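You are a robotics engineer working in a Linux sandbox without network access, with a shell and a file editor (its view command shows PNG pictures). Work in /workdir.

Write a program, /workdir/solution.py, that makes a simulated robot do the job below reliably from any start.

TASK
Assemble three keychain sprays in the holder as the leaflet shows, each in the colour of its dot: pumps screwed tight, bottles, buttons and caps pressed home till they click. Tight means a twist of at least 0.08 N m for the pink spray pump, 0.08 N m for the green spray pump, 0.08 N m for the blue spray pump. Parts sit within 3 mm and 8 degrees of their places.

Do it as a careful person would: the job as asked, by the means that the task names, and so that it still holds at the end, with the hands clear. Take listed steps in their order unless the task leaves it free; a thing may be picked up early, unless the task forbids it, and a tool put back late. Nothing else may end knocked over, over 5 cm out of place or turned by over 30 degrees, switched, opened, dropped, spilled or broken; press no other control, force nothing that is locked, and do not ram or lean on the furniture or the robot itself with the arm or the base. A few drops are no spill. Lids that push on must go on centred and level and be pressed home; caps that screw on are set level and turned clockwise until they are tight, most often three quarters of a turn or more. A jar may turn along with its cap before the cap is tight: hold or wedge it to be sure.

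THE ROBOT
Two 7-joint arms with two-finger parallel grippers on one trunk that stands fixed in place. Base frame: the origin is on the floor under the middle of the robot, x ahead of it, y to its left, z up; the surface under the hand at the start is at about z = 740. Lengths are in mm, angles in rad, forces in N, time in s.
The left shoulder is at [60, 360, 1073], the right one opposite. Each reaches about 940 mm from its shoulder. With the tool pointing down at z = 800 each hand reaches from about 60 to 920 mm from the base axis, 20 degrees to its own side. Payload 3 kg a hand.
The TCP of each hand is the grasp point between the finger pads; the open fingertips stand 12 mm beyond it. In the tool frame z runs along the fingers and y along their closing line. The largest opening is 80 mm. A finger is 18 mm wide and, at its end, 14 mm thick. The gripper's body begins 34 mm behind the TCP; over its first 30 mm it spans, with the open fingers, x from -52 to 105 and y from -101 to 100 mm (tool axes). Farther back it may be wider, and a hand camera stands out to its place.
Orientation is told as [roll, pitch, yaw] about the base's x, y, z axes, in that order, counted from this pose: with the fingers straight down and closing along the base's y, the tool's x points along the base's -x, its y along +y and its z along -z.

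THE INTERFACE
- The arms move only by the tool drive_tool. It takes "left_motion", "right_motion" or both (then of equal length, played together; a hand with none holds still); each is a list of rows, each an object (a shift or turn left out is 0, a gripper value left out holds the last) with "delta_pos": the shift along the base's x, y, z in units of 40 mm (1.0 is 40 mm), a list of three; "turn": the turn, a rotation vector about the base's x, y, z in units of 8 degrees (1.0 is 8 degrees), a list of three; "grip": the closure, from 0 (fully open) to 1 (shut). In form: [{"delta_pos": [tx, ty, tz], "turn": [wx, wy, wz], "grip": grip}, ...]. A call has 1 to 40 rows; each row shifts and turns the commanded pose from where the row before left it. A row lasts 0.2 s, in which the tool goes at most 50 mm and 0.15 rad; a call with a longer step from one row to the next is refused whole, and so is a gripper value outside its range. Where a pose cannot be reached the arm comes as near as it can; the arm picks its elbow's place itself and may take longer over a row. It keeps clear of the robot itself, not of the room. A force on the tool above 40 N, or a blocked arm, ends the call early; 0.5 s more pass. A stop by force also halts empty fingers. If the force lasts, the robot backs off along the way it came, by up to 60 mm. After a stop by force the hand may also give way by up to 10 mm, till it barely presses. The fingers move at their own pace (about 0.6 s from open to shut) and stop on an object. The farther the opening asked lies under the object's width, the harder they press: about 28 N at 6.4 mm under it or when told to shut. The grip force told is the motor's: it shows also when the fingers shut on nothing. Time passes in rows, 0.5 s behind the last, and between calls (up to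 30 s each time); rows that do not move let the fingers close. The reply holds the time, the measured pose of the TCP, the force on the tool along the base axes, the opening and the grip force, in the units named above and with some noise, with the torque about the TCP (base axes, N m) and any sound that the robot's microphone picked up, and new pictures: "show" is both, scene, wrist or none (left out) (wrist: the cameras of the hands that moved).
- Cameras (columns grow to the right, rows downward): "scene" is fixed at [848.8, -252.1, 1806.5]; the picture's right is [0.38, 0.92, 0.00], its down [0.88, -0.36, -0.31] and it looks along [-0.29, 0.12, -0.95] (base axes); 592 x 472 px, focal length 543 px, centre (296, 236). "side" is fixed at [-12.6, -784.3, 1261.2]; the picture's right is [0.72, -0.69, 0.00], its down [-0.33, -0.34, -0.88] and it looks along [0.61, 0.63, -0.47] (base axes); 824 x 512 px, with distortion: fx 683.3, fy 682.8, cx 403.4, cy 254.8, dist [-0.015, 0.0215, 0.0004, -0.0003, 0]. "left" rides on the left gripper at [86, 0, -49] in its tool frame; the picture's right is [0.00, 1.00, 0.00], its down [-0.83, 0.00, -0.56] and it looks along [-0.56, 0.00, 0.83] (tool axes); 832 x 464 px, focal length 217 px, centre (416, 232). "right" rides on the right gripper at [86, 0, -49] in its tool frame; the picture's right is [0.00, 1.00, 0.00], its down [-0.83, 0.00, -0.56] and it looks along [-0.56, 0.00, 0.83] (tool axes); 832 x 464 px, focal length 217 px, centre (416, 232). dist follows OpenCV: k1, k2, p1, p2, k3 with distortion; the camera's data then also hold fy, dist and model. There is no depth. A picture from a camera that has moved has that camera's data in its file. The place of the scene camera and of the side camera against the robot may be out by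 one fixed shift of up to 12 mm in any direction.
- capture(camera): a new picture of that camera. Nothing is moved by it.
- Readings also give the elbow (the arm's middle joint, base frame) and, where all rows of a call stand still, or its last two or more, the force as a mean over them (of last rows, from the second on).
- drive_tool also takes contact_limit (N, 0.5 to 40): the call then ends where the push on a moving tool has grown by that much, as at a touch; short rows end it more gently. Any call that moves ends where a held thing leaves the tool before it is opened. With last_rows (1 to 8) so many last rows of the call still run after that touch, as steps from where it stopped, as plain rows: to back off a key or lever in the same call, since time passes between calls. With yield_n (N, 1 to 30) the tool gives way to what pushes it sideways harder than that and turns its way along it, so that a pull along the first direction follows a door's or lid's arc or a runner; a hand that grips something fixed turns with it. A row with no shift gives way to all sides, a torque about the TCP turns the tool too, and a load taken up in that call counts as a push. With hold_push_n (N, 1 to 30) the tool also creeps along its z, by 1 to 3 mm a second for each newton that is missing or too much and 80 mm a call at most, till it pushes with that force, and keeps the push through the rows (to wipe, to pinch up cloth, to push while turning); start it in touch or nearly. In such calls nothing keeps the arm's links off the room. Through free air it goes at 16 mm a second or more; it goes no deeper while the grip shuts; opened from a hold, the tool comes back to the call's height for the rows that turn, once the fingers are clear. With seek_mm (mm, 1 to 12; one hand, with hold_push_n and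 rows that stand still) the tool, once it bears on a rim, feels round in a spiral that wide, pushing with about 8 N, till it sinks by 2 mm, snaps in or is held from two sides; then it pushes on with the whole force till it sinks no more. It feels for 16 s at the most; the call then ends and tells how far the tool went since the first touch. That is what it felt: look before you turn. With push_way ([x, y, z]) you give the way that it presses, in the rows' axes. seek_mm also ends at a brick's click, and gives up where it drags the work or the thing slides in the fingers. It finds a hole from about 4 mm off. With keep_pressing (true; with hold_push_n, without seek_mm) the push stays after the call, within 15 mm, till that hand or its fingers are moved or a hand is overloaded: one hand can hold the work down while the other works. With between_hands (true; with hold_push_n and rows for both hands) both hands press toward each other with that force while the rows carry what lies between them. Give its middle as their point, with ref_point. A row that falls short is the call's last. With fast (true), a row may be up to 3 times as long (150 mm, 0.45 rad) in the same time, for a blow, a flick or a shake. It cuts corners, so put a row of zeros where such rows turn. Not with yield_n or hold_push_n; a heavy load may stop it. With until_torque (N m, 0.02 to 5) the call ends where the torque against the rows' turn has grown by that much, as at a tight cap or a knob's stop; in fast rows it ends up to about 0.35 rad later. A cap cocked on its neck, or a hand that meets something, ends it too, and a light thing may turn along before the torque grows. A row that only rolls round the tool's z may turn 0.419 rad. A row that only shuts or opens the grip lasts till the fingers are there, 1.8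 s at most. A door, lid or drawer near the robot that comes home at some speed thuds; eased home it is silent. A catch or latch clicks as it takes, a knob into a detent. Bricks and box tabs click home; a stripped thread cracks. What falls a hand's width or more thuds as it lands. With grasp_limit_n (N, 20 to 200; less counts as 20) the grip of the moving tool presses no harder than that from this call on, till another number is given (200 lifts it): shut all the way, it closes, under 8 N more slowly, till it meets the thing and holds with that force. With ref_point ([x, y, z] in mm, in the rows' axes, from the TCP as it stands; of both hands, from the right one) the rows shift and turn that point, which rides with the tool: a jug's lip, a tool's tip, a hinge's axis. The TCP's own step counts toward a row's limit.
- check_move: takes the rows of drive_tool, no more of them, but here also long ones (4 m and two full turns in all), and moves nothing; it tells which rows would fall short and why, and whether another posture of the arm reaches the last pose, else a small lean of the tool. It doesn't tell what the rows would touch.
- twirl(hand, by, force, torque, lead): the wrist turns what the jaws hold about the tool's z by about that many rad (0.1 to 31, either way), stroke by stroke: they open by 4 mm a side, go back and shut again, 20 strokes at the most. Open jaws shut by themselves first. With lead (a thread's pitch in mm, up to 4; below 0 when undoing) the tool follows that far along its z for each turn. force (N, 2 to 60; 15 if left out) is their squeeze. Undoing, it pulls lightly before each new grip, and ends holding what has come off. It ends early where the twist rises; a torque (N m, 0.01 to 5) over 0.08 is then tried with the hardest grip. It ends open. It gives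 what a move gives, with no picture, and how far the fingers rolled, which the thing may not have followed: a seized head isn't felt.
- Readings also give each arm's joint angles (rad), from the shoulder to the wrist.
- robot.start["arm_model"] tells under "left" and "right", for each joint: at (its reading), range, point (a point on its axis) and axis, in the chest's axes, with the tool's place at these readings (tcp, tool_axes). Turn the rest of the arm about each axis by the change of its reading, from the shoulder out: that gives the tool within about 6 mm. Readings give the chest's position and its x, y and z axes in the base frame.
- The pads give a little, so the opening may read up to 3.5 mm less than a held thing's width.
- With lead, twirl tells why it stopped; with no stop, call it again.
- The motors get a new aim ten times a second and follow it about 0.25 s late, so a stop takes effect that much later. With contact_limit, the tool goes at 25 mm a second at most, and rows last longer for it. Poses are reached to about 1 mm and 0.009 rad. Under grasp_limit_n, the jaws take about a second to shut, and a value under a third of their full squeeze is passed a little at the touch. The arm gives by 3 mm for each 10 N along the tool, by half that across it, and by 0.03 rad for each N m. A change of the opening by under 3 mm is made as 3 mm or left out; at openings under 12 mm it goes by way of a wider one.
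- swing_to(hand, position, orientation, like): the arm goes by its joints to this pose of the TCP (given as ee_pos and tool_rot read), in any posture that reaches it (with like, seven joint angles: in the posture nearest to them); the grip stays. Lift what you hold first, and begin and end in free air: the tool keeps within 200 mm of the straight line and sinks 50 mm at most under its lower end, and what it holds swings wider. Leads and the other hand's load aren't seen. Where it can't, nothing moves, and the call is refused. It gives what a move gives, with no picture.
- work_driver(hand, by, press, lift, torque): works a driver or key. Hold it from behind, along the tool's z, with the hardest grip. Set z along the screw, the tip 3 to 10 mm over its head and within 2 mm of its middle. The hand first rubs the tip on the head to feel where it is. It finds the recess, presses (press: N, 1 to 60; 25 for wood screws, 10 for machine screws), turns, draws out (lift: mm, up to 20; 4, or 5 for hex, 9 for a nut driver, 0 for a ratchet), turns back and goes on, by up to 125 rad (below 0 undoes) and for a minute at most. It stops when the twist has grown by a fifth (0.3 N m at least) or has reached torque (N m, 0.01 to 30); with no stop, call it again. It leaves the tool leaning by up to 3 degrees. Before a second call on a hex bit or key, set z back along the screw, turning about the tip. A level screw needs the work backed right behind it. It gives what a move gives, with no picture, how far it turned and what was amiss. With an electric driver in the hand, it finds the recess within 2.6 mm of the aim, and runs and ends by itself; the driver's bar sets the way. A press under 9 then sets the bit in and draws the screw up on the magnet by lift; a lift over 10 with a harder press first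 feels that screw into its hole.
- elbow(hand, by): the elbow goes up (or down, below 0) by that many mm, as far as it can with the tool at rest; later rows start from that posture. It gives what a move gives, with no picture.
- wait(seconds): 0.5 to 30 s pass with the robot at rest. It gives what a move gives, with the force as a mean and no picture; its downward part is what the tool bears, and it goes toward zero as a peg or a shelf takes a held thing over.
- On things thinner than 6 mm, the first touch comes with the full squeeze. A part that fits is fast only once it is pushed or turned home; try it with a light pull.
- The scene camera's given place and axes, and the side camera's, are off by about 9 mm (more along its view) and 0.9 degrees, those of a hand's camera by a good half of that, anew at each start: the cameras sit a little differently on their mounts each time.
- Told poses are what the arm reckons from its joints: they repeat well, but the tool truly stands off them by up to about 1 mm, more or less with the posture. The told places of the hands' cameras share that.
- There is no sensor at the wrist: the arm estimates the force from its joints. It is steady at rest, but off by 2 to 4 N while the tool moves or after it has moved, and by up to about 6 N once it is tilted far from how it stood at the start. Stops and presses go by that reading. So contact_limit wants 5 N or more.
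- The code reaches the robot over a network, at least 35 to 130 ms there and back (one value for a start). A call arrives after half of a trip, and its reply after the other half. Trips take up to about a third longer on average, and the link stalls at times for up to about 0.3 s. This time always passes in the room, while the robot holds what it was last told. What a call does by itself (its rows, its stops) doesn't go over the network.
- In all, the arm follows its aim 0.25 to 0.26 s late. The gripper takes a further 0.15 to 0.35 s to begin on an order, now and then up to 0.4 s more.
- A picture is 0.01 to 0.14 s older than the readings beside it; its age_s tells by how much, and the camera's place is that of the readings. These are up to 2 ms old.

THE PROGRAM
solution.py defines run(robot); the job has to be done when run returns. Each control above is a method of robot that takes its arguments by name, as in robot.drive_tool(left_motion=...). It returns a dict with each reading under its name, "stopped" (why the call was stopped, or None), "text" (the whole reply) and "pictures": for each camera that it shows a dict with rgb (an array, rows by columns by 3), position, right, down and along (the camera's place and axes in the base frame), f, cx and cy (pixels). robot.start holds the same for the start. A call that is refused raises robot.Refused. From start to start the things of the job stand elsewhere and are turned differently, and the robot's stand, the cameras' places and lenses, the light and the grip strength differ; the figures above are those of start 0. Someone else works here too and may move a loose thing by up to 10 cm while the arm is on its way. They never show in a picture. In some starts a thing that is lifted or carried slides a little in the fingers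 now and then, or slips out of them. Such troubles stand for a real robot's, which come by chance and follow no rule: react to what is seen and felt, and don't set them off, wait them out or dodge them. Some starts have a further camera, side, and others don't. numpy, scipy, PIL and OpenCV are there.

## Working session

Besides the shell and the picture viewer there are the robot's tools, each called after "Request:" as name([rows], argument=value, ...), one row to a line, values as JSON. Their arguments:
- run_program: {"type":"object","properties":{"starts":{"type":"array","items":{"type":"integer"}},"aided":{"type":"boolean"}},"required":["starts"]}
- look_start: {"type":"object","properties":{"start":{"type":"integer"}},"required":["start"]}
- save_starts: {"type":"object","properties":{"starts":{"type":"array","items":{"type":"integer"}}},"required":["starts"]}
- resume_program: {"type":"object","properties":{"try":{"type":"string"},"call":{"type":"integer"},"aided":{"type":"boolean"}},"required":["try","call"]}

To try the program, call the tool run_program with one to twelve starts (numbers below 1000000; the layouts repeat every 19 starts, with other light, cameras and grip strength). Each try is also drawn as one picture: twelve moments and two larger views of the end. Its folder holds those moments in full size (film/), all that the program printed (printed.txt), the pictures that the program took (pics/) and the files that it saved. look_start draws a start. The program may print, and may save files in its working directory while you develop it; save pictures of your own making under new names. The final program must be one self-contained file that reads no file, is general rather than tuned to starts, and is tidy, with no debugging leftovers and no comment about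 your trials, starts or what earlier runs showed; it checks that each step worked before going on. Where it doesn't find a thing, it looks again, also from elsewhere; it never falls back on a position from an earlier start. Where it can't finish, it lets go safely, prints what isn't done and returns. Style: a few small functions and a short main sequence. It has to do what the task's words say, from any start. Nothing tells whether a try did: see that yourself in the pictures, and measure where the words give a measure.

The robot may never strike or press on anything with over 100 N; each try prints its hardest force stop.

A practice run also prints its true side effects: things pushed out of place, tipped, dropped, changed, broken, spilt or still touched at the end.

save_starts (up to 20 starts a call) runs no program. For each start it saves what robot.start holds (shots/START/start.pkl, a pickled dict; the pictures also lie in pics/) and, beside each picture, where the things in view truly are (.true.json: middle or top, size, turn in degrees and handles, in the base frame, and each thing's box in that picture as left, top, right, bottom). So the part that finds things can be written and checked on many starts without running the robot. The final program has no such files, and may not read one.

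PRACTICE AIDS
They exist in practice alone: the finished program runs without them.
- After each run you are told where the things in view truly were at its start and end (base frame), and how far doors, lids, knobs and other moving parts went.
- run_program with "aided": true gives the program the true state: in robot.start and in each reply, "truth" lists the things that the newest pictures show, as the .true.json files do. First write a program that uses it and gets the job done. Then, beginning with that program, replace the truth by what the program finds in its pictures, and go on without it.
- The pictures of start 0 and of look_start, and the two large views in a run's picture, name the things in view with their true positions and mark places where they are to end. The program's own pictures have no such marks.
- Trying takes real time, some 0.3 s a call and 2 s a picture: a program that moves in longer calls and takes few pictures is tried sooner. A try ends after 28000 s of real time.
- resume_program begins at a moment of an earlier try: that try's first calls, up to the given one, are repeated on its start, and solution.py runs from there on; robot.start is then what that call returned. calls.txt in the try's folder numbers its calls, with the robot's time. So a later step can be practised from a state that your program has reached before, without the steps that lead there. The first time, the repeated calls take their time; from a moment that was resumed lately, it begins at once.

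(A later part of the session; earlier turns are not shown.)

```bash
cd /workdir; wc -l src/*.py; cat src/a_geom.py src/b_model.py src/c_view.py
```

```text
  127 src/a_geom.py
   81 src/b_model.py
  149 src/c_view.py
  213 src/d_arm.py
  218 src/d_parts.py
  108 src/e_bench.py
  175 src/f_grasp.py
  172 src/g_look.py
  286 src/h_work.py
 1529 total
"""Assemble three keychain sprays in their holder.

The hand cameras find the holder and the parts. Each part is picked with a grasp that is
checked against a model of the bench, turned upright (by way of the other hand if it lies),
and fitted by touch. Lengths are in mm, angles in degrees unless a name says otherwise.
"""
from collections import namedtuple
from dataclasses import dataclass
from functools import cache
from itertools import islice, permutations, product
from operator import itemgetter

import cv2
import numpy as np
from scipy import ndimage
from scipy.optimize import least_squares
from scipy.spatial.transform import Rotation

# ------------------------------------------------------------------ geometry

Solid = namedtuple('Solid', 'pose half radius')     # a box with its four upright edges rounded
inv, norm, first = np.linalg.inv, np.linalg.norm, itemgetter(0)


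def pose(place=(0, 0, 0), turn=(0, 0, 0)):
    """A 4 x 4 pose from a place and a rotation vector, or many from many."""
    T = np.tile(np.eye(4), np.broadcast(place, turn).shape[:-1] + (1, 1))
    T[..., :3, :3], T[..., :3, 3] = Rotation.from_rotvec(np.radians(turn)).as_matrix(), place
    return T


def shift(x=0, y=0, z=0):
    return pose(np.stack(np.broadcast_arrays(x, y, z), -1))


def spin(x=0, y=0, z=0):
    return pose(turn=np.stack(np.broadcast_arrays(x, y, z), -1))


def apply(T, points):
    return np.asarray(points) @ T[..., :3, :3].swapaxes(-1, -2) + (T[:3, 3] if T.ndim == 2 else T[:, None, :3, 3])


def turn_between(A, B):
    """The rotation vector, in base axes, that turns pose A as pose B is turned."""
    return np.degrees(Rotation.from_matrix(B[:3, :3] @ A[:3, :3].T).as_rotvec())


def angle(a, b):
    return np.degrees(np.arccos(np.clip(np.dot(a, b) / norm(a) / norm(b), -1, 1)))


def heading(way):
    return np.degrees(np.arctan2(way[1], way[0]))


def box(x, y, z, radius=0):
    spans = np.array([x, y, z], float)
    return Solid(pose(spans.mean(1)), np.ptp(spans, axis=1) / 2, radius)


def post(diameter, z, x=0, y=0):
    r = diameter / 2
    return box((x - r, x + r), (y - r, y + r), z, r)


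def moved(T, solids):
    return [s._replace(pose=T @ s.pose) for s in solids]


def distance(points, solids):
    """The distance of each point from the nearest solid, below zero inside it."""
    nearest = np.full(points.shape[:-1], np.inf)
    for T, half, radius in solids:
        x, y, z = np.moveaxis(np.abs((points - T[:3, 3]) @ T[:3, :3]) - (half - (radius, radius, 0)), -1, 0)
        side = np.sqrt(np.maximum(x, 0) ** 2 + np.maximum(y, 0) ** 2) + np.minimum(np.maximum(x, y), 0) - radius
        gap = np.sqrt(np.maximum(side, 0) ** 2 + np.maximum(z, 0) ** 2) + np.minimum(np.maximum(side, z), 0)
        nearest = np.minimum(nearest, gap)
    return nearest


def gap_to(points, solids, within=30):
    """The least distance of a cloud of points, or of each of many, from the solids; told only up to a limit."""
    gaps = np.full(points.shape[:-1], float(within))
    flat, nearest = np.ascontiguousarray(points.reshape(-1, 3).T), gaps.reshape(-1)
    low, high = flat.min(1), flat.max(1)
    for solid in solids:
        middle, reach = solid.pose[:3, 3], np.abs(solid.pose[:3, :3]) @ solid.half + within
        if (middle - reach < high).all() and (middle + reach > low).all():
            near = np.flatnonzero((np.abs(flat - middle[:, None]) < reach[:, None]).all(0))
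            nearest[near] = np.minimum(nearest[near], distance(flat.T[near], [solid]))
    return gaps.min(-1)


def corners(solid):
    """Points round both ends of a solid."""
    T, half, radius = solid
    a = np.radians(np.linspace(0, 90, 7 if radius else 1))
    quarter = half[:2] - radius + radius * np.c_[np.cos(a), np.sin(a)]
    ring = np.concatenate([quarter * signs for signs in product((-1, 1), repeat=2)])
    return apply(T, np.concatenate([np.c_[ring, np.full(len(ring), z)] for z in (-half[2], half[2])]))


def skin(solids, step):
    """Points about a step apart all over the solids."""
    clouds = []
    for T, half, radius in solids:
        grid = np.stack(np.meshgrid(*[np.linspace(-h, h, int(2 * h / step) + 2) for h in half]), -1).reshape(-1, 3)
        grid = grid[(np.abs(grid) > half - 1e-6).any(1)]
        core = np.clip(grid[:, :2], radius - half[:2], half[:2] - radius)
        out = grid[:, :2] - core
        grid[:, :2] = core + out * np.minimum(1, radius / (norm(out, axis=1, keepdims=True) + 1e-9))
        clouds.append(apply(T, grid))
    return np.concatenate(clouds)


def in_the_way(points, eye, solids, margin=1.0):
    """For each solid and each point, whether the point lies behind the solid, seen from the eye."""
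    if not solids:
        return np.zeros((0, len(points)), bool)
    T, half, radius = map(np.array, zip(*solids))
    start = (eye - T[:, None, :3, 3]) @ T[:, :3, :3]
    ray = (points - eye) @ T[:, :3, :3] + 1e-9
    reach = (half + margin - np.outer(radius, (0.1, 0.1, 0)))[:, None] * np.sign(ray)
    enter, leave = ((-reach - start) / ray).max(2), ((reach - start) / ray).min(2)
    return (enter < leave) & (leave > 0) & (enter < 0.985)


# ------------------------------------------------------------------ the bench, the parts, the hand

COLOURS = ('pink', 'green', 'blue')
HOLDER_TOP = 767
DOT_PITCH, DOT_SIZE, DOT_TO_POCKET = 80, 12, 33

# The furniture, counted from the middle of the holder's top.
TABLE = box((-231, 516), (-548, 586), (-70, -27))
MAT = box((-165, 122), (-400, 401), (-27, -19))
WALL = box((-1000, 1000), (586, 700), (-800, 1200))
HOLDER = box((-43, 32), (-125, 125), (-19, 0))
RACK = [box((68.5, 98.5), (-380, -170), (42, 52.5)),
        box((68.5, 98.5), (-380, -370), (-19, 52)), box((68.5, 98.5), (-180, -170), (-19, 52))]
LEAFLET = moved(pose((146, 0, -27), (0, 30.4, 0)), [box((0, 40), (-209, 211), (0, 308))])
CLUTTER = [box((236, 480), (304, 520), (-27, 45), 15), box((255, 460), (320, 510), (45, 100), 40),    # a bin
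           box((228, 420), (-460, -276), (-27, 15)),                                                # shirts
           box((85, 700), (-1300, -585), (-800, 100))]                                              # a cabinet
POSTS = [post(d, (-19, top), -86, y) for y in (205, 275, 345) for d, top in ((20, -8), (12, -2))]


def hull(*solids):
    return np.concatenate([corners(solid) for solid in solids])


@dataclass(eq=False)
class Kind:
    """A kind of part. When it is fitted, its z points up and its x at the dot."""
    name: str
    solids: list
    shapes: list        # its coloured pieces, as they show in pictures
    seat: float         # its height over the holder when it is fitted
    rim: float          # from this high over its seat it has landed on a rim
    tips: float         # how far down its z the fingertips reach when they fit it
    split: float = 0    # how far up its z the fingers reach that pass it to the other hand
    mouth: tuple = ()   # a cup's open end: its place along z, and the radii of its hole and of its lip
    blur: float = 0.5   # how softly its colour ends at its outline
    clicks: bool = False
    square: bool = False
    faces_dot: bool = False

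    @property
    def width(self):
        return 2 * self.solids[0].half[1]


BUMPER = Kind('bumper', [box((-20, 20), (-20, 20), (-11, 11), 9)], [hull(box((-20, 20), (-20, 20), (-11, 11), 10))],
              seat=2, rim=4.5, tips=2, mouth=(11, 14, 18.7), square=True)
BOTTLE = Kind('bottle', [box((-17, 17), (-17, 17), (-32, 30), 6), post(14, (30, 51))],
              [hull(box((-16.3, 16.3), (-16.3, 16.3), (-31.3, 24.5), 7), post(18, (30, 32))), hull(post(13.5, (30, 50.5)))],
              seat=25.5, rim=9, tips=7, split=-12, blur=1.2, clicks=True, square=True)
COLLAR = Kind('collar', [post(26, (-2.5, 2.5)), box((10, 21), (-3.5, 3.5), (-2, 2)), post(22, (-1.5, 1.5), 28)],
              [hull(post(26, (-2.5, 2.5))), hull(box((10, 21), (-3, 3), (-1.5, 1.5)))],
              seat=63, rim=6, tips=-3, faces_dot=True)
PUMP = Kind('pump', [post(24, (-8, 8)), post(18, (8, 14)), post(4, (14, 21)), post(7, (-15, -8)), post(3.3, (-71, -15))],
            [hull(post(24, (-7.5, 7.5))), hull(post(17.5, (8, 14)))], seat=73, rim=9, tips=-4, split=-23)
BUTTON = Kind('button', [post(13, (-6.5, 6.5))], [hull(post(13, (-6.5, 5.5)), post(11.5, (5.5, 6.5)))],
              seat=94, rim=3.5, tips=-4, mouth=(-6.5, 1.5, 4.7), clicks=True, faces_dot=True)
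CAP = Kind('cap', [post(22, (-12, 12))], [hull(post(21.5, (-12, 10)), post(18, (10, 12)))],
           seat=93, rim=4, tips=-2, mouth=(-12, 6, 10), blur=0.8, clicks=True)
KINDS = (BUMPER, BOTTLE, COLLAR, PUMP, BUTTON, CAP)

PALM = [box((-19, 19), (-102, 102), (-110, -34), 10), box((-27, 27), (-60, 60), (-110, -60), 20),
        box((-52, -19), (-16, 16), (-81, -44.5)),
        *moved(pose((88.5, 0, -64), (0, -34, 0)), [box((-12.5, 12.5), (-13, 13), (-13.5, 13.5))]),   # the camera
        *moved(pose((54, 0, -83), (0, -21, 0)), [box((-28, 28), (-7, 7), (-6, 6))]),                 # and its stalk
        post(90, (-260, -105)), box((-25, 25), (0, 90), (-155, -115))]
OPEN_PADS = [box((-9, 9), (40, 49.4), (-3.9, 12)), box((-9, 9), (-49.4, -40), (-3.9, 12))]
RESTING_ARM = box((-70, 330), (-125, 125), (-420, 35))
DOWN = spin(y=180)                                  # the tool points down, its camera toward the robot


def fingers(opening):
    w = opening / 2
    one = [box((-9, 9), (w, w + 14), (-5, 12)), box((-9, 9), (w + 2, w + 20), (-14, -5)),
           box((-10, 10), (w + 4, w + 26), (-34, -14))]
    return one + moved(spin(z=180), one)


PALM_SKIN, ROUGH_PALM, ROUGH_FINGERS = skin(PALM[:5], 8), skin(PALM[:5], 14), skin(fingers(0.01), 9)
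PALM_SKIN = np.concatenate([PALM_SKIN, skin(PALM[5:], 16)])

# ------------------------------------------------------------------ pictures

# For each colour: its way in the plane of log(red/green), log(blue/green), and how far out it begins.
HUES = {'pink': ((0.97, 0.24), 0.18), 'green': ((-0.88, -0.47), 0.15), 'blue': ((-0.65, 0.76), 0.135)}
# For each colour: weights of red, green and blue that give nothing on the mat and the table.
TINTS = {'pink': (1, -1.45, 0.45), 'green': (-1, 1.45, -0.45), 'blue': (-1, 0, 1)}


def camera_pose(picture):
    T = shift(*picture['position'])
    T[:3, :3] = Rotation.from_matrix(np.c_[picture['right'], picture['down'], picture['along']]).as_matrix()
    return T


class View:
    """A picture with its camera's pose, its colours labelled, and the hand that shows in it."""

    def __init__(self, picture, white=None):
        self.rgb, self.f = np.ascontiguousarray(picture['rgb']), picture['f']
        self.centre = np.array([picture['cx'], picture['cy']]) - 0.5
        self.camera = self.told = camera_pose(picture)
        self.tool, self.hand = None, []
        logs = np.log(cv2.GaussianBlur(self.rgb.astype(np.float32), (0, 0), 0.7) + 4)
        chroma = logs[..., ::2] - logs[..., 1:2]
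        if white is None:
            white = np.median(chroma[::4, ::4][logs[::4, ::4, 1] >= np.median(logs[::4, ::4, 1])], axis=0)
        self.white, self.gain = white, np.exp([-white[0], 0, -white[1]])
        chroma -= white
        self.labels = np.full(chroma.shape[:2], -1, np.int8)
        for colour, ((a, b), least) in HUES.items():
            out, aside = chroma @ np.float32([a, b]), chroma @ np.float32([-b, a])
            self.labels[(out > least) & (np.abs(aside) < 0.45 * out + 0.03)] = COLOURS.index(colour)
        self.labels[[0, -1]] = self.labels[:, [0, -1]] = -1

    @property
    def eye(self):
        return self.camera[:3, 3]

    def project(self, points, camera=None):
        q = apply(inv(self.camera if camera is None else camera), points)
        return q[..., :2] / np.maximum(q[..., 2:], 1) * self.f + self.centre

    def on_level(self, pixel, z):
        ray = self.camera[:3, :3] @ np.r_[(pixel - self.centre) / self.f, 1]
        return self.eye + ray * (z - self.eye[2]) / ray[2]

    def inside(self, pixels, margin=3):
        return ((pixels > margin) & (pixels < np.array(self.rgb.shape[1::-1]) - 1 - margin)).all(-1)

    def sees(self, points, solids=()):
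        return self.inside(self.project(points)) & ~in_the_way(points, self.eye, self.hand + list(solids)).any(0)

    def labels_at(self, pixels):
        at = np.int_(np.clip(pixels + 0.5, 0, np.array(self.labels.shape[::-1]) - 1))
        return self.labels[at[..., 1], at[..., 0]]

    def richness(self, points, colour):
        """How strongly the colour shows at an array of points."""
        logs = np.log(self.sample(self.project(points)) + 2)
        return (logs[..., ::2] - logs[..., 1:2]) @ HUES[colour][0]

    def sample(self, pixels):
        """The balanced colours at an array of pixels."""
        flat = np.float32(pixels).reshape(-1, *pixels.shape[-2:])
        return cv2.remap(self.rgb, flat, None, cv2.INTER_LINEAR).reshape(*pixels.shape[:-1], 3) * self.gain


def dot_spots(view, colour):
    """The middles of the dot-sized patches of a colour, taken to lie at the holder's height."""
    _, _, stats, centres = cv2.connectedComponentsWithStats(np.uint8(view.labels == COLOURS.index(colour)))
    spots = []
    for area, pixel in zip(stats[1:, 4], centres[1:]):
        place, right, down = [view.on_level(pixel + d, HOLDER_TOP) for d in ((0, 0), (1, 0), (0, 1))]
        size = np.sqrt(area * norm(np.cross(right - place, down - place)) * 4 / np.pi)
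        if area > 5 and 0.6 < size / DOT_SIZE < 1.45 and norm(place[:2]) < 1000:
            spots.append(place)
    return spots


def dot_row(view):
    """The holder's three dots as {colour: place} if the view shows them."""
    rows = []
    for row in product(*[dot_spots(view, colour) for colour in COLOURS]):
        a, b, c = sorted(row, key=lambda place: place[1])
        error = max(abs(norm(a - c) / 2 - DOT_PITCH) / 3, norm((a + c) / 2 - b))
        if error < 2.5 and angle(c - a, (0, 1, 0)) < 20:
            rows.append((error, dict(zip(COLOURS, row))))
    return min(rows, key=lambda row: row[0])[1] if rows else None


def dot_pixel(view, colour, expected, within):
    """Where the middle of a dot lies in the picture, or None if the dot is not wholly in view."""
    place = min(dot_spots(view, colour), key=lambda spot: norm(spot - expected), default=None)
    if place is None or norm(place - expected) > within:
        return None
    offsets = np.stack(np.meshgrid(*[np.arange(-11, 11.5, 0.5)] * 2, [0]), -1)[:, :, 0]
    out = norm(offsets, axis=-1)
    for _ in range(2):
        tint = view.sample(view.project(place + offsets)) @ TINTS[colour]
        inner, outer = np.median(tint[out < 3.5]), np.median(tint[out > 8.5])
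        weight = np.clip(((tint - outer) / max(inner - outer, 1) - 0.2) / 0.6, 0, 1) * (out < 9.5) + 1e-9
        place = place + np.tensordot(weight, offsets) / weight.sum()
    size = np.sqrt(weight.sum() / np.pi)
    if abs(size / DOT_SIZE - 1) < 0.15 and view.sees(place + 0.7 * offsets[::11, ::11].reshape(-1, 3)).all():
        return view.project(place)


def shape_middle(pixels):
    moments = cv2.moments(cv2.convexHull(np.float32(pixels)))
    return np.array([moments['m10'], moments['m01']]) / moments['m00']


def pad_pixel(views, pad):
    """Where the middle of a black finger pad lies in the pictures."""
    u, v = np.int_(views[0].project(apply(views[0].tool, pad.pose[:3, 3])))
    grey = np.median([view.rgb[v - 50:v + 50, u - 45:u + 45].mean(-1) for view in views], axis=0)
    black = np.median(grey[45:55, 40:50])
    patches, _ = ndimage.label(ndimage.binary_opening(grey < black + 0.25 * (np.median(grey) - black), iterations=2))
    rows, columns = np.nonzero(patches == np.median(patches[45:55, 40:50]))
    return np.array([columns.mean() + u - 45, rows.mean() + v - 50])


def calibrate(views, holder, dots):
    """How a hand camera sits on its mount and where its arm finds the holder, from the dots and the open pads."""
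    def unpack(x):
        return pose(x[:3], x[3:6]), holder @ pose(x[6:9], (0, 0, x[9]))

    def errors(x):
        fix, found = unpack(x)
        misses = [view.project(apply(found, dots[colour]), view.told @ fix) - pixel for view, colour, pixel in seen]
        for pad, pixel in pads:
            outline = views[0].project(apply(views[0].tool, corners(pad)), views[0].told @ fix)
            misses.append(shape_middle(outline) - pixel)
        return np.r_[np.ravel(misses), x * (0.03, 0.03, 0.02, 0.3, 0.3, 0.3, 0, 0, 0.2, 0)]

    x, pads = np.zeros(10), []
    for within in (35, 6):
        seen = [(view, colour, dot_pixel(view, colour, apply(unpack(x)[1], dots[colour]), within))
                for view in views for colour in COLOURS]
        seen = [entry for entry in seen if entry[2] is not None]
        if len(seen) < 7:
            return None
        x = x + least_squares(lambda dx: errors(x + dx - 1), np.ones(10), loss='soft_l1', f_scale=0.3, diff_step=0.01).x - 1
        for view in views:
            view.camera = view.told @ unpack(x)[0]
        pads = [(pad, pad_pixel(views, pad)) for pad in OPEN_PADS]
    return unpack(x)
```

```bash
cd /workdir; cat src/d_arm.py src/d_parts.py
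```

```text
# ------------------------------------------------------------------ the arms

SWING = np.array([0.9] * 6 + [1.7])     # the most that each joint turns in one swing (rad)


class Trouble(Exception):
    """A step did not go as it should."""


class Joints:
    """An arm's kinematics, for many postures at once."""

    def __init__(self, start, name):
        model = start['arm_model'][name]
        chest = shift(*start['chest position'])
        chest[:3, :3] = np.transpose(start['chest axes'])
        self.zero, (self.low, self.high) = np.array(model['at']), np.transpose(model['range'])
        self.points = apply(chest, model['point'])
        self.axes = model['axis'] / norm(model['axis'], axis=1, keepdims=True) @ chest[:3, :3].T
        self.cross = np.cross(np.eye(3), self.axes[:, None])
        self.tool = shift(*model['tcp'])
        self.tool[:3, :3] = Rotation.from_matrix(np.transpose(model['tool_axes'])).as_matrix()
        self.tool = chest @ self.tool

    def forward(self, postures):
        """The tool's poses, and the joints' points and axes."""
        a = (postures - self.zero)[:, :, None, None]
        turns = np.eye(3) + np.sin(a) * self.cross + (1 - np.cos(a)) * (self.cross @ self.cross)
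        T, points, axes = np.tile(np.eye(4), (len(a), 1, 1)), [], []
        for j in range(7):
            points.append(T[:, :3, :3] @ self.points[j] + T[:, :3, 3])
            axes.append(T[:, :3, :3] @ self.axes[j])
            T[:, :3, :3] = T[:, :3, :3] @ turns[:, j]
            T[:, :3, 3] = points[-1] - T[:, :3, :3] @ self.points[j]
        return T @ self.tool, np.stack(points, 1), np.stack(axes, 1)

    def solve(self, goal, seeds):
        """The postures, found from the seeds, that put the tool at the goal."""
        q = np.clip(seeds, self.low, self.high)
        for _ in range(24):
            T, points, axes = self.forward(q)
            turn = Rotation.from_matrix(goal[:3, :3] @ T[:, :3, :3].transpose(0, 2, 1)).as_rotvec()
            error = np.c_[(goal[:3, 3] - T[:, :3, 3]) / 300, turn]
            done = norm(error, axis=1) < 2e-3
            if done.all():
                break
            J = np.concatenate([np.cross(axes, T[:, None, :3, 3] - points) / 300, axes], 2)
            step = (J @ np.linalg.solve(J.transpose(0, 2, 1) @ J + 1e-3 * np.eye(6), error[..., None]))[..., 0]
            step *= np.minimum(1, 0.5 / (np.abs(step).max(1, keepdims=True) + 1e-9))
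            q = np.clip(q + step, self.low + 0.15, self.high - 0.15)
        return q[done]

    def link_gap(self, postures, solids):
        """How far the elbow, the forearm and the wrist stay from the solids."""
        _, points, axes = self.forward(postures)
        elbow, wrist = points[:, 3], points[:, 5]
        balls = [(elbow, 125), ((elbow + wrist) / 2, 105), (wrist + 65 * axes[:, 5], 70),
                 (wrist - 65 * axes[:, 5], 70), (wrist, 80)]
        return np.min([distance(centre, solids) - radius for centre, radius in balls], axis=0)


class Arm:
    def __init__(self, bench, name):
        self.bench, self.robot, self.name = bench, bench.robot, name
        self.side = 1 if name == 'left' else -1
        self.rest = shift(400, self.side * 400, 1040) @ DOWN
        self.joints = Joints(self.robot.start, name)
        self.bias = np.eye(4)       # from this arm's reckoning to the bench as both arms know it
        self.mount = inv(self.tool) @ camera_pose(self.robot.start['pictures'][name])
        self.fix = np.eye(4)        # where the camera truly sits, against its told pose
        self.white = None           # the camera's colour cast
        self.part = None            # the part in the hand,
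        self.hold = None            # the tool's pose in that part's frame,
        self.held_width = 0         # and the opening with which it was taken

    def reading(self, name):
        return np.array(self.bench.readings[f'{self.name}_{name}'], float)

    @property
    def tool(self):
        T = shift(*self.reading('ee_pos'))
        T[:3, :3] = Rotation.from_euler('xyz', self.reading('tool_rot')).as_matrix()
        return self.bias @ T @ DOWN

    @property
    def width(self):
        return float(self.reading('grip_width'))

    def load(self):
        return moved(inv(self.hold), self.part.kind.solids) if self.part else []

    def body(self):
        return moved(self.tool, PALM + fingers(self.width) + self.load())

    def look(self):
        view = View(self.robot.capture(camera=self.name)['pictures'][self.name], self.white)
        view.camera, view.tool = self.bias @ view.told @ self.fix, self.bias @ view.told @ inv(self.mount)
        view.hand = moved(view.tool, PALM[:1] + fingers(self.width))
        return view

    def call(self, control, **arguments):
        reply = getattr(self.robot, control)(**arguments)
        self.bench.readings.update(reply)
        heard = ' '.join(line for line in reply['text'].splitlines() if line.startswith('heard'))
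        self.bench.clicks += heard.count('snap') - heard.count('pop')
        if 'blocked' in (reply['stopped'] or ''):
            raise Trouble(f'the {self.name} arm was blocked')
        if self.part and self.width < max(self.held_width - 4, self.held_width / 3):
            part, self.part = self.part, None
            raise Trouble(f'the {part} slipped out of the hand')
        return reply

    def drive(self, rows, **options):
        return self.call('drive_tool', **{f'{self.name}_motion': rows}, **options)

    def line(self, goal, speed=120, **options):
        """Go straight to a pose of the tool, and tell whether something stopped it."""
        way, turn = goal[:3, 3] - self.tool[:3, 3], turn_between(self.tool, goal)
        count = int(min(40, max(norm(way) / (0.2 * speed), norm(turn) / 6) + 1))
        row = {'delta_pos': (way / count / 40).tolist(), 'turn': (turn / count / 8).tolist()}
        return bool(self.drive([row] * count, **options)['stopped'])

    def grip(self, opening):
        if abs(opening - self.width) > 2 or opening == 0:
            self.drive([{'grip': 1 - opening / 80}])

    def pinch(self, part, hold, least, most):
        """Shut the fingers on a part, and check by their opening that they have it."""
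        self.grip(0)
        if not max(least - 4, 0.6) < self.width < most + 2:
            raise Trouble(f'the fingers missed the {part}')
        self.part, self.hold, self.held_width, part.pose = part, hold, self.width, None

    def let_go(self, spare=12):
        self.part = None
        self.grip(min(self.width + spare, 80))

    def link_gap(self, postures):
        return self.joints.link_gap(postures, self.bench.furniture + moved(self.bench.other(self).rest, [RESTING_ARM]))

    def posture(self, goal, near=None):
        """An easy posture for a pose of the tool, elbow up and clear of the room, and its cost; or None."""
        near = self.reading('joint angles') if near is None else near
        toward = np.radians(heading(goal[:3, 3] - self.joints.points[0])) * self.joints.axes[0, 2]
        seeds = [near] + [(toward - 0.6 * swivel, 0.3, swivel, 2.0, bend, 0.9, roll)
                          for swivel in (-0.7, 0, 0.7) for bend in (-1, 0, 1) for roll in (-2.6, -0.8, 1)]
        q = self.joints.solve(goal, np.array(seeds))
        q = q[np.abs(q[:, 2]) < 0.9]
        gap = self.link_gap(q) if len(q) else np.zeros(0)
        q, gap = q[gap > 5], gap[gap > 5]
        if len(q) == 0:
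            return None, np.inf
        spare = np.minimum(q - self.joints.low, self.joints.high - q)
        cost = (0.3 * np.abs(q - near).max(1) + 0.5 * q[:, 2] ** 2 + 0.5 * (q[:, 0] - toward) ** 2
                + 0.15 * q[:, 4] ** 2 + np.exp(-gap / 20) + np.exp(2 - spare / 0.12).sum(1))
        return q[np.argmin(cost)], cost.min()

    def reaches(self, goal):
        return self.posture(goal)[1] < 5

    def bother(self, goal):
        """A rough cost of turning the hand to a pose; it cannot roll through the side where its camera points inward."""
        now, then = [(self.side * heading(-T[:3, 0]) - 110) % 360 for T in (self.tool, goal)]
        return abs(then - now) / 400 + (abs(then - 200) / 200) ** 4

    def way_is_free(self, start, end):
        steps = np.linspace(start, end, int(np.abs(end - start).max() / 0.04) + 3)
        points = np.concatenate([PALM_SKIN[::3], skin(fingers(self.width) + self.load(), 8)])
        things = self.bench.obstacles(self)
        gaps = np.array([gap_to(apply(T, points), things, 8) for T in self.joints.forward(steps)[0]])
        links = self.link_gap(steps)
        return gaps[1:-1].min() > min(6, gaps[0] - 0.3) and links[1:].min() > min(0, links[0] - 1)

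    def routes(self, goal, end):
        """Lists of postures that lead to the goal: straight, then by way of higher poses, then by the place of rest."""
        yield [end]
        for height in (110, 160, 220, 280):
            over = [self.posture(shift(z=max(0, HOLDER_TOP + height - T[2, 3])) @ T, q)[0]
                    for T, q in ((self.tool, None), (goal, end))]
            yield from ([over[0], end], [over[1], end], over + [end])
        aside = self.posture(self.rest)[0]
        yield from ([aside, end], [over[0], aside, over[1], end])

    def follow(self, route, goal):
        """Go through the postures in short swings, which keep to the way that was checked; tell whether that was done."""
        postures = [self.reading('joint angles')]
        if any(q is None for q in route) or not all(map(self.way_is_free, postures + route, route)):
            return False
        for q in route:
            postures += list(np.linspace(postures[-1], q, int((np.abs(q - postures[-1]) / SWING).max()) + 2)[1:])
        for q, T in zip(postures[1:], [*self.joints.forward(np.array(postures))[0][1:-1], inv(self.bias) @ goal]):
            angles = Rotation.from_matrix((T @ DOWN)[:3, :3]).as_euler('xyz')
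            try:
                reply = self.call('swing_to', hand=self.name, position=T[:3, 3].tolist(), orientation=angles.tolist(),
                                  like=q.tolist())
            except self.robot.Refused:
                return False
            if reply['stopped']:
                raise Trouble(f'the {self.name} arm was stopped on its way')
        return True

    def swing(self, goal):
        """Go to a pose through free air."""
        end = self.posture(goal)[0]
        if end is None or not any(self.follow(route, goal) for route in self.routes(goal, end)):
            raise Trouble(f'the {self.name} arm has no free way')

    def park(self):
        if norm((self.tool - self.rest)[:3, 3]) > 10:
            self.swing(self.rest)



# ------------------------------------------------------------------ finding the parts

CELL = 3.5


class Part:
    def __init__(self, kind, colour, where=None):
        self.kind, self.colour, self.pose = kind, colour, where
        self.fitted = False
        self.chances = 2        # to move it out of a tight corner before its turn

    def __str__(self):
        return f'{self.colour} {self.kind.name}'

    def solids(self):
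        return [] if self.pose is None else moved(self.pose, self.kind.solids)


def outline(view, shapes):
    """Points on the outline of the shapes in a view, their pixels and the outline's normals there."""
    hulls, found = [], []
    for points in shapes:
        pixels = view.project(points)
        order = cv2.convexHull(np.float32(pixels), returnPoints=False)[:, 0]
        ring = np.c_[points, pixels][np.r_[order, order[0]]]
        edges = np.diff(ring, axis=0)
        lengths = norm(edges[:, 3:], axis=1) + 1e-9
        normals = edges[:, [4, 3]] * (1, -1) / lengths[:, None]
        ends = np.cumsum(lengths)
        count = int(np.clip(ends[-1] / 2, 8, 90))
        along = (np.arange(count) + 0.5) * ends[-1] / count
        i = np.searchsorted(ends, along)
        points = ring[i + 1, :3] - edges[i, :3] * ((ends[i] - along) / lengths[i])[:, None]
        hulls.append((normals, (normals * ring[1:, 3:]).sum(1)))
        found.append(np.c_[points, view.project(points), normals[i]])
    for i, j in permutations(range(len(shapes)), 2):
        beyond = found[i][:, 3:5] + found[i][:, 5:]
        found[i] = found[i][(beyond @ hulls[j][0].T - hulls[j][1]).max(1) > 0.5]
    return np.split(np.concatenate(found), (3, 5), axis=1)


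def edge_misses(view, colour, pixels, normals, reach):
    """How far out the colour's edge lies from each outline point, whether there is one, and whether that can be told."""
    line = pixels[:, None] + np.linspace(-reach, reach, 13)[:, None] * normals[:, None]
    labels = view.labels_at(line)
    own = labels == COLOURS.index(colour)
    told = own[:, :3].any(1) | (labels[:, :7] < 0).all(1)
    edge = own[:, :4].any(1) & ~own[:, -2:].any(1)
    cover = own.mean(1)
    if reach < 3.5:
        tint = view.sample(line) @ TINTS[colour]
        inner, outer = tint[:, :5].max(1, keepdims=True), tint[:, -2:].mean(1, keepdims=True)
        share = np.clip(((tint - outer) / np.maximum(inner - outer, 1) - 0.15) / 0.7, 0, 1)
        share = np.maximum.accumulate(share[:, ::-1], axis=1)
        cover = np.where(edge, share.mean(1), cover)
    return (cover - 0.5) * 2 * reach * 13 / 12, edge, told


def best_views(part, views, others):
    """The nearest views of the part, each with the solids that may hide it and those of its colour in line with it."""
    middle, size = part.pose[None, :3, 3], max(norm(shape, axis=1).max() for shape in part.kind.shapes) + 8
    solids, chosen = [s for _, s in others], []
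    for view in sorted(views, key=lambda view: norm(view.eye - middle)):
        if view.inside(view.project(middle[0]), 5 - size / 2) and len(chosen) < 6:
            front = in_the_way(middle, view.eye, solids, size)[:, 0]
            line = in_the_way(2 * middle - view.eye, view.eye, solids, size)[:, 0]
            blockers = [s for s, hides in zip(solids, front) if hides]
            if view.sees(apply(part.pose, part.kind.shapes[0][::9]), blockers).mean() > 0.2:
                chosen.append((view, blockers, [s for (colour, s), on in zip(others, line) if on and colour == part.colour]))
    return chosen


def fit(part, views, others=(), slack=(20, 20, 20, 30, 30, 30), axes=np.eye(3), reaches=(7, 5, 3, 3)):
    """Move the part so that its outline lies on its colour's edges, and tell what share of it then does.

    slack is how far it may shift along and turn about the axes; others are (colour, solid) round it.
    """
    start, stiff, views = part.pose, 1 / np.r_[slack, 0.3], best_views(part, views, others)
    for reach in reaches:
        slopes, misses, good = [np.zeros((0, 7))], [[]], [[]]
        for view, blockers, alike in views:
            points, pixels, normals = outline(view, [apply(part.pose, shape) for shape in part.kind.shapes])
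            unit = max(1, part.kind.blur * view.f / norm(view.eye - part.pose[:3, 3]))
            miss, edge, told = edge_misses(view, part.colour, pixels, normals * unit, reach)
            told &= view.sees(points, blockers) & ~in_the_way(2 * points - view.eye, view.eye, alike).any(0)
            q = apply(inv(view.camera), points)
            slope = np.c_[normals, -(normals * q[:, :2]).sum(1) / q[:, 2]] * view.f / unit / q[:, 2:] @ view.camera[:3, :3].T
            twist = np.radians(np.cross(points - part.pose[:3, 3], slope))
            if part.kind in (PUMP, BUTTON, CAP):
                twist -= np.outer(twist @ part.pose[:3, 2], part.pose[:3, 2])
            slopes.append(np.c_[slope @ axes, twist @ axes, np.ones(len(q))][told])
            misses.append(miss[told])
            good.append(edge[told] | (reach > 3.5))
        slopes, misses, good = map(np.concatenate, (slopes, misses, good))
        gone, step = np.r_[(part.pose - start)[:3, 3] @ axes, turn_between(start, part.pose) @ axes, 0], np.zeros(7)
        for _ in range(4):
            weights = 0.5 * good / (1 + ((misses - slopes @ step) / (0.7 if reach < 3.5 else reach / 2)) ** 2)
            step = np.linalg.solve(slopes.T * weights @ slopes + np.diag(stiff ** 2),
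                                   slopes.T @ (weights * misses) - stiff ** 2 * gone)
        part.pose = pose(part.pose[:3, 3] + axes @ step[:3], axes @ step[3:6]) @ shift(*-part.pose[:3, 3]) @ part.pose
    return (good * np.exp(-(misses - slopes @ step) ** 2 / 2)).sum() / (len(good) + 25)


def tube_scores(views, middle, axes):
    """For each axis of a pump, how clearly a thin line shows where its tube would then be (0 to 1)."""
    points = middle - np.linspace(18, 66, 9)[:, None] * axes[:, None]
    total, count = np.zeros((2, len(axes)))
    for view, blockers, _ in views:
        across = np.cross(axes, middle - view.eye)
        across *= max(1, norm(middle - view.eye) / view.f) / norm(across, axis=1, keepdims=True)
        strip = points[:, :, None] + np.arange(-5, 6)[:, None] * across[:, None, None]
        grey = np.log(view.sample(view.project(strip)).mean(-1) + 8)
        left, right = grey[..., 3:-3] - grey[..., :-6], grey[..., 3:-3] - grey[..., 6:]
        ridge = np.maximum(np.minimum(left, right), -0.6 * np.maximum(left, right)).max(-1)
        seen = view.sees(points.reshape(-1, 3), blockers).reshape(ridge.shape)
        total += (np.clip(ridge / 0.12, 0, 1) * seen).sum(1)
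        count += seen.sum(1)
    return total / (count + 5)


def variants(part, views, others):
    """The poses about the part's middle that its main piece cannot tell apart, each with what else speaks for it."""
    T, middle = part.pose, part.pose[:3, 3]
    if part.kind is PUMP:
        poses = np.array([pose(middle, (0, 0, yaw)) @ spin(y=tilt) for yaw in range(0, 360, 4) for tilt in (90, 80, 100)])
        scores = tube_scores(best_views(part, views, others), middle, poses[:, :3, 2]).reshape(-1, 3) * (1, 0.8, 0.8)
        best = scores.max(1)
        peaks = np.flatnonzero(best == ndimage.maximum_filter1d(best, 15, mode='wrap'))
        return [(poses[3 * i + scores[i].argmax()], 0.4 * min(best[i], 0.8) - 0.2) for i in sorted(peaks, key=best.item)[-3:]]
    if part.kind is COLLAR:
        poses = [T @ spin(z=yaw) for yaw in range(0, 360, 5)]
        tabs = np.array([apply(U, list(product((15, 17, 19), (-2, 0, 2), [0]))) for U in poses])
        cover = [(view.labels_at(view.project(tabs)) == COLOURS.index(part.colour)).mean(1) for view in views]
        return [(poses[np.argmax(np.sum(cover, axis=0))], 0)]
    return [(T, 0)] + [(T @ spin(x=180), 0)] * (part.kind is BOTTLE)


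def trial(part, guess, views, others):
    """How well the part, near a guessed pose, explains the views, and its pose then."""
    part, results = Part(part.kind, part.colour, guess), []
    if part.kind in (PUMP, COLLAR):
        fit(part, views, others, slack=(20, 20, 20, 1, 1, 1), reaches=(7, 4))
    for part.pose, bonus in variants(part, views, others):
        share = fit(part, views, others, slack=(20, 20, 20) + (2 if part.kind is PUMP else 10,) * 3)
        results.append((share + bonus, part.pose))
    return max(results, key=first)


def coloured_space(bench, views):
    """For each colour, the points over the table that show it in nearly all views that see them."""
    grid = np.mgrid[-231:225:CELL, -548:540:CELL, -25:34:CELL].reshape(3, -1).T
    points, votes, space = apply(bench.holder, grid), np.zeros((4, len(grid)), np.uint8), {}
    for view in views:
        votes[view.labels_at(view.project(points)), np.arange(len(grid))] += 1
    for number, colour in enumerate(COLOURS):
        some = points[votes[number] >= min(3, len(views))]
        some = some[(distance(some, bench.furniture) > 1) & (distance(some, moved(bench.holder, LEAFLET + CLUTTER)) > 7)]
        yes, no = np.zeros((2, len(some)))
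        for view in views:
            labels, seen = view.labels_at(view.project(some)), view.sees(some, bench.screens)
            yes += seen & (labels == number)
            no += seen & (labels < 0)
        space[colour] = some[(yes >= 2) & (no <= 0.2 * yes)]
    return space


def clumps(points):
    if len(points) == 0:
        return []
    cells = tuple(np.int_((points - points.min(0)) / (1.1 * CELL)).T)
    filled = np.zeros(np.max(cells, axis=1) + 1, bool)
    filled[cells] = True
    numbers = ndimage.label(filled)[0][cells]
    return [points[numbers == n] for n in np.flatnonzero(np.bincount(numbers) >= 8)]


def guesses(kind, clump):
    """The few resting poses in which the kind of part best fills a clump."""
    solids = kind.solids[:len(kind.shapes)]
    volume = sum(2 * s.half[2] * (4 * s.half[0] * s.half[1] - 0.86 * s.radius ** 2) for s in solids) / CELL ** 3
    if not 0.25 < len(clump) / volume < 8:
        return []
    thin = max(1, len(clump) // 300)
    points, ranked = clump[::thin], []
    for tilt in (0, 90):
        tries = []
        for yaw in range(0, 180 if tilt else 90 if kind.square else 1, 15):
            T = pose(points.mean(0), (0, 0, yaw)) @ spin(y=tilt)
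            for reach in (8, 4, 1):
                inside = distance(points, moved(T, solids)) < reach
                T[:3, 3] = points[inside].mean(0) if inside.any() else T[:3, 3]
            common = min(inside.sum() * thin, volume)
            tries.append((common / (len(clump) + volume - common), T))
        ranked.append(max(tries, key=first))
    best = max(ranked, key=first)[0]
    return [T for overlap, T in ranked if overlap > max(0.2, 0.7 * best)][:1 if kind is PUMP else 2]


def search(bench, views):
    """Give each part that has no pose the clump of its colour which it explains best."""
    for colour, space in coloured_space(bench, views).items():
        kin, tried = [part for part in bench.parts if part.colour == colour], {}
        while True:
            space = space[distance(space, [s for part in kin for s in part.solids()]) > 4]
            options = []
            for part, clump in product([part for part in kin if part.pose is None], clumps(space)):
                key = str(part), clump.tobytes()
                if key not in tried:
                    tried[key] = [trial(part, T, views, bench.round(part)) for T in guesses(part.kind, clump)]
                options += [(share, T, part) for share, T in tried[key]]
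            share, T, part = max(options, key=first, default=(0, None, None))
            if share < 0.33:
                break
            part.pose, part.share = T, share
            part.rival = max([s for s, U, p in options if p is not part and norm(U[:3, 3] - T[:3, 3]) < 12], default=0)
            part.flip = max([s for s, U, p in options if p is part and (angle(U[:3, 2], T[:3, 2]) > 40 or norm(U[:3, 3] - T[:3, 3]) > 12)], default=0)
```

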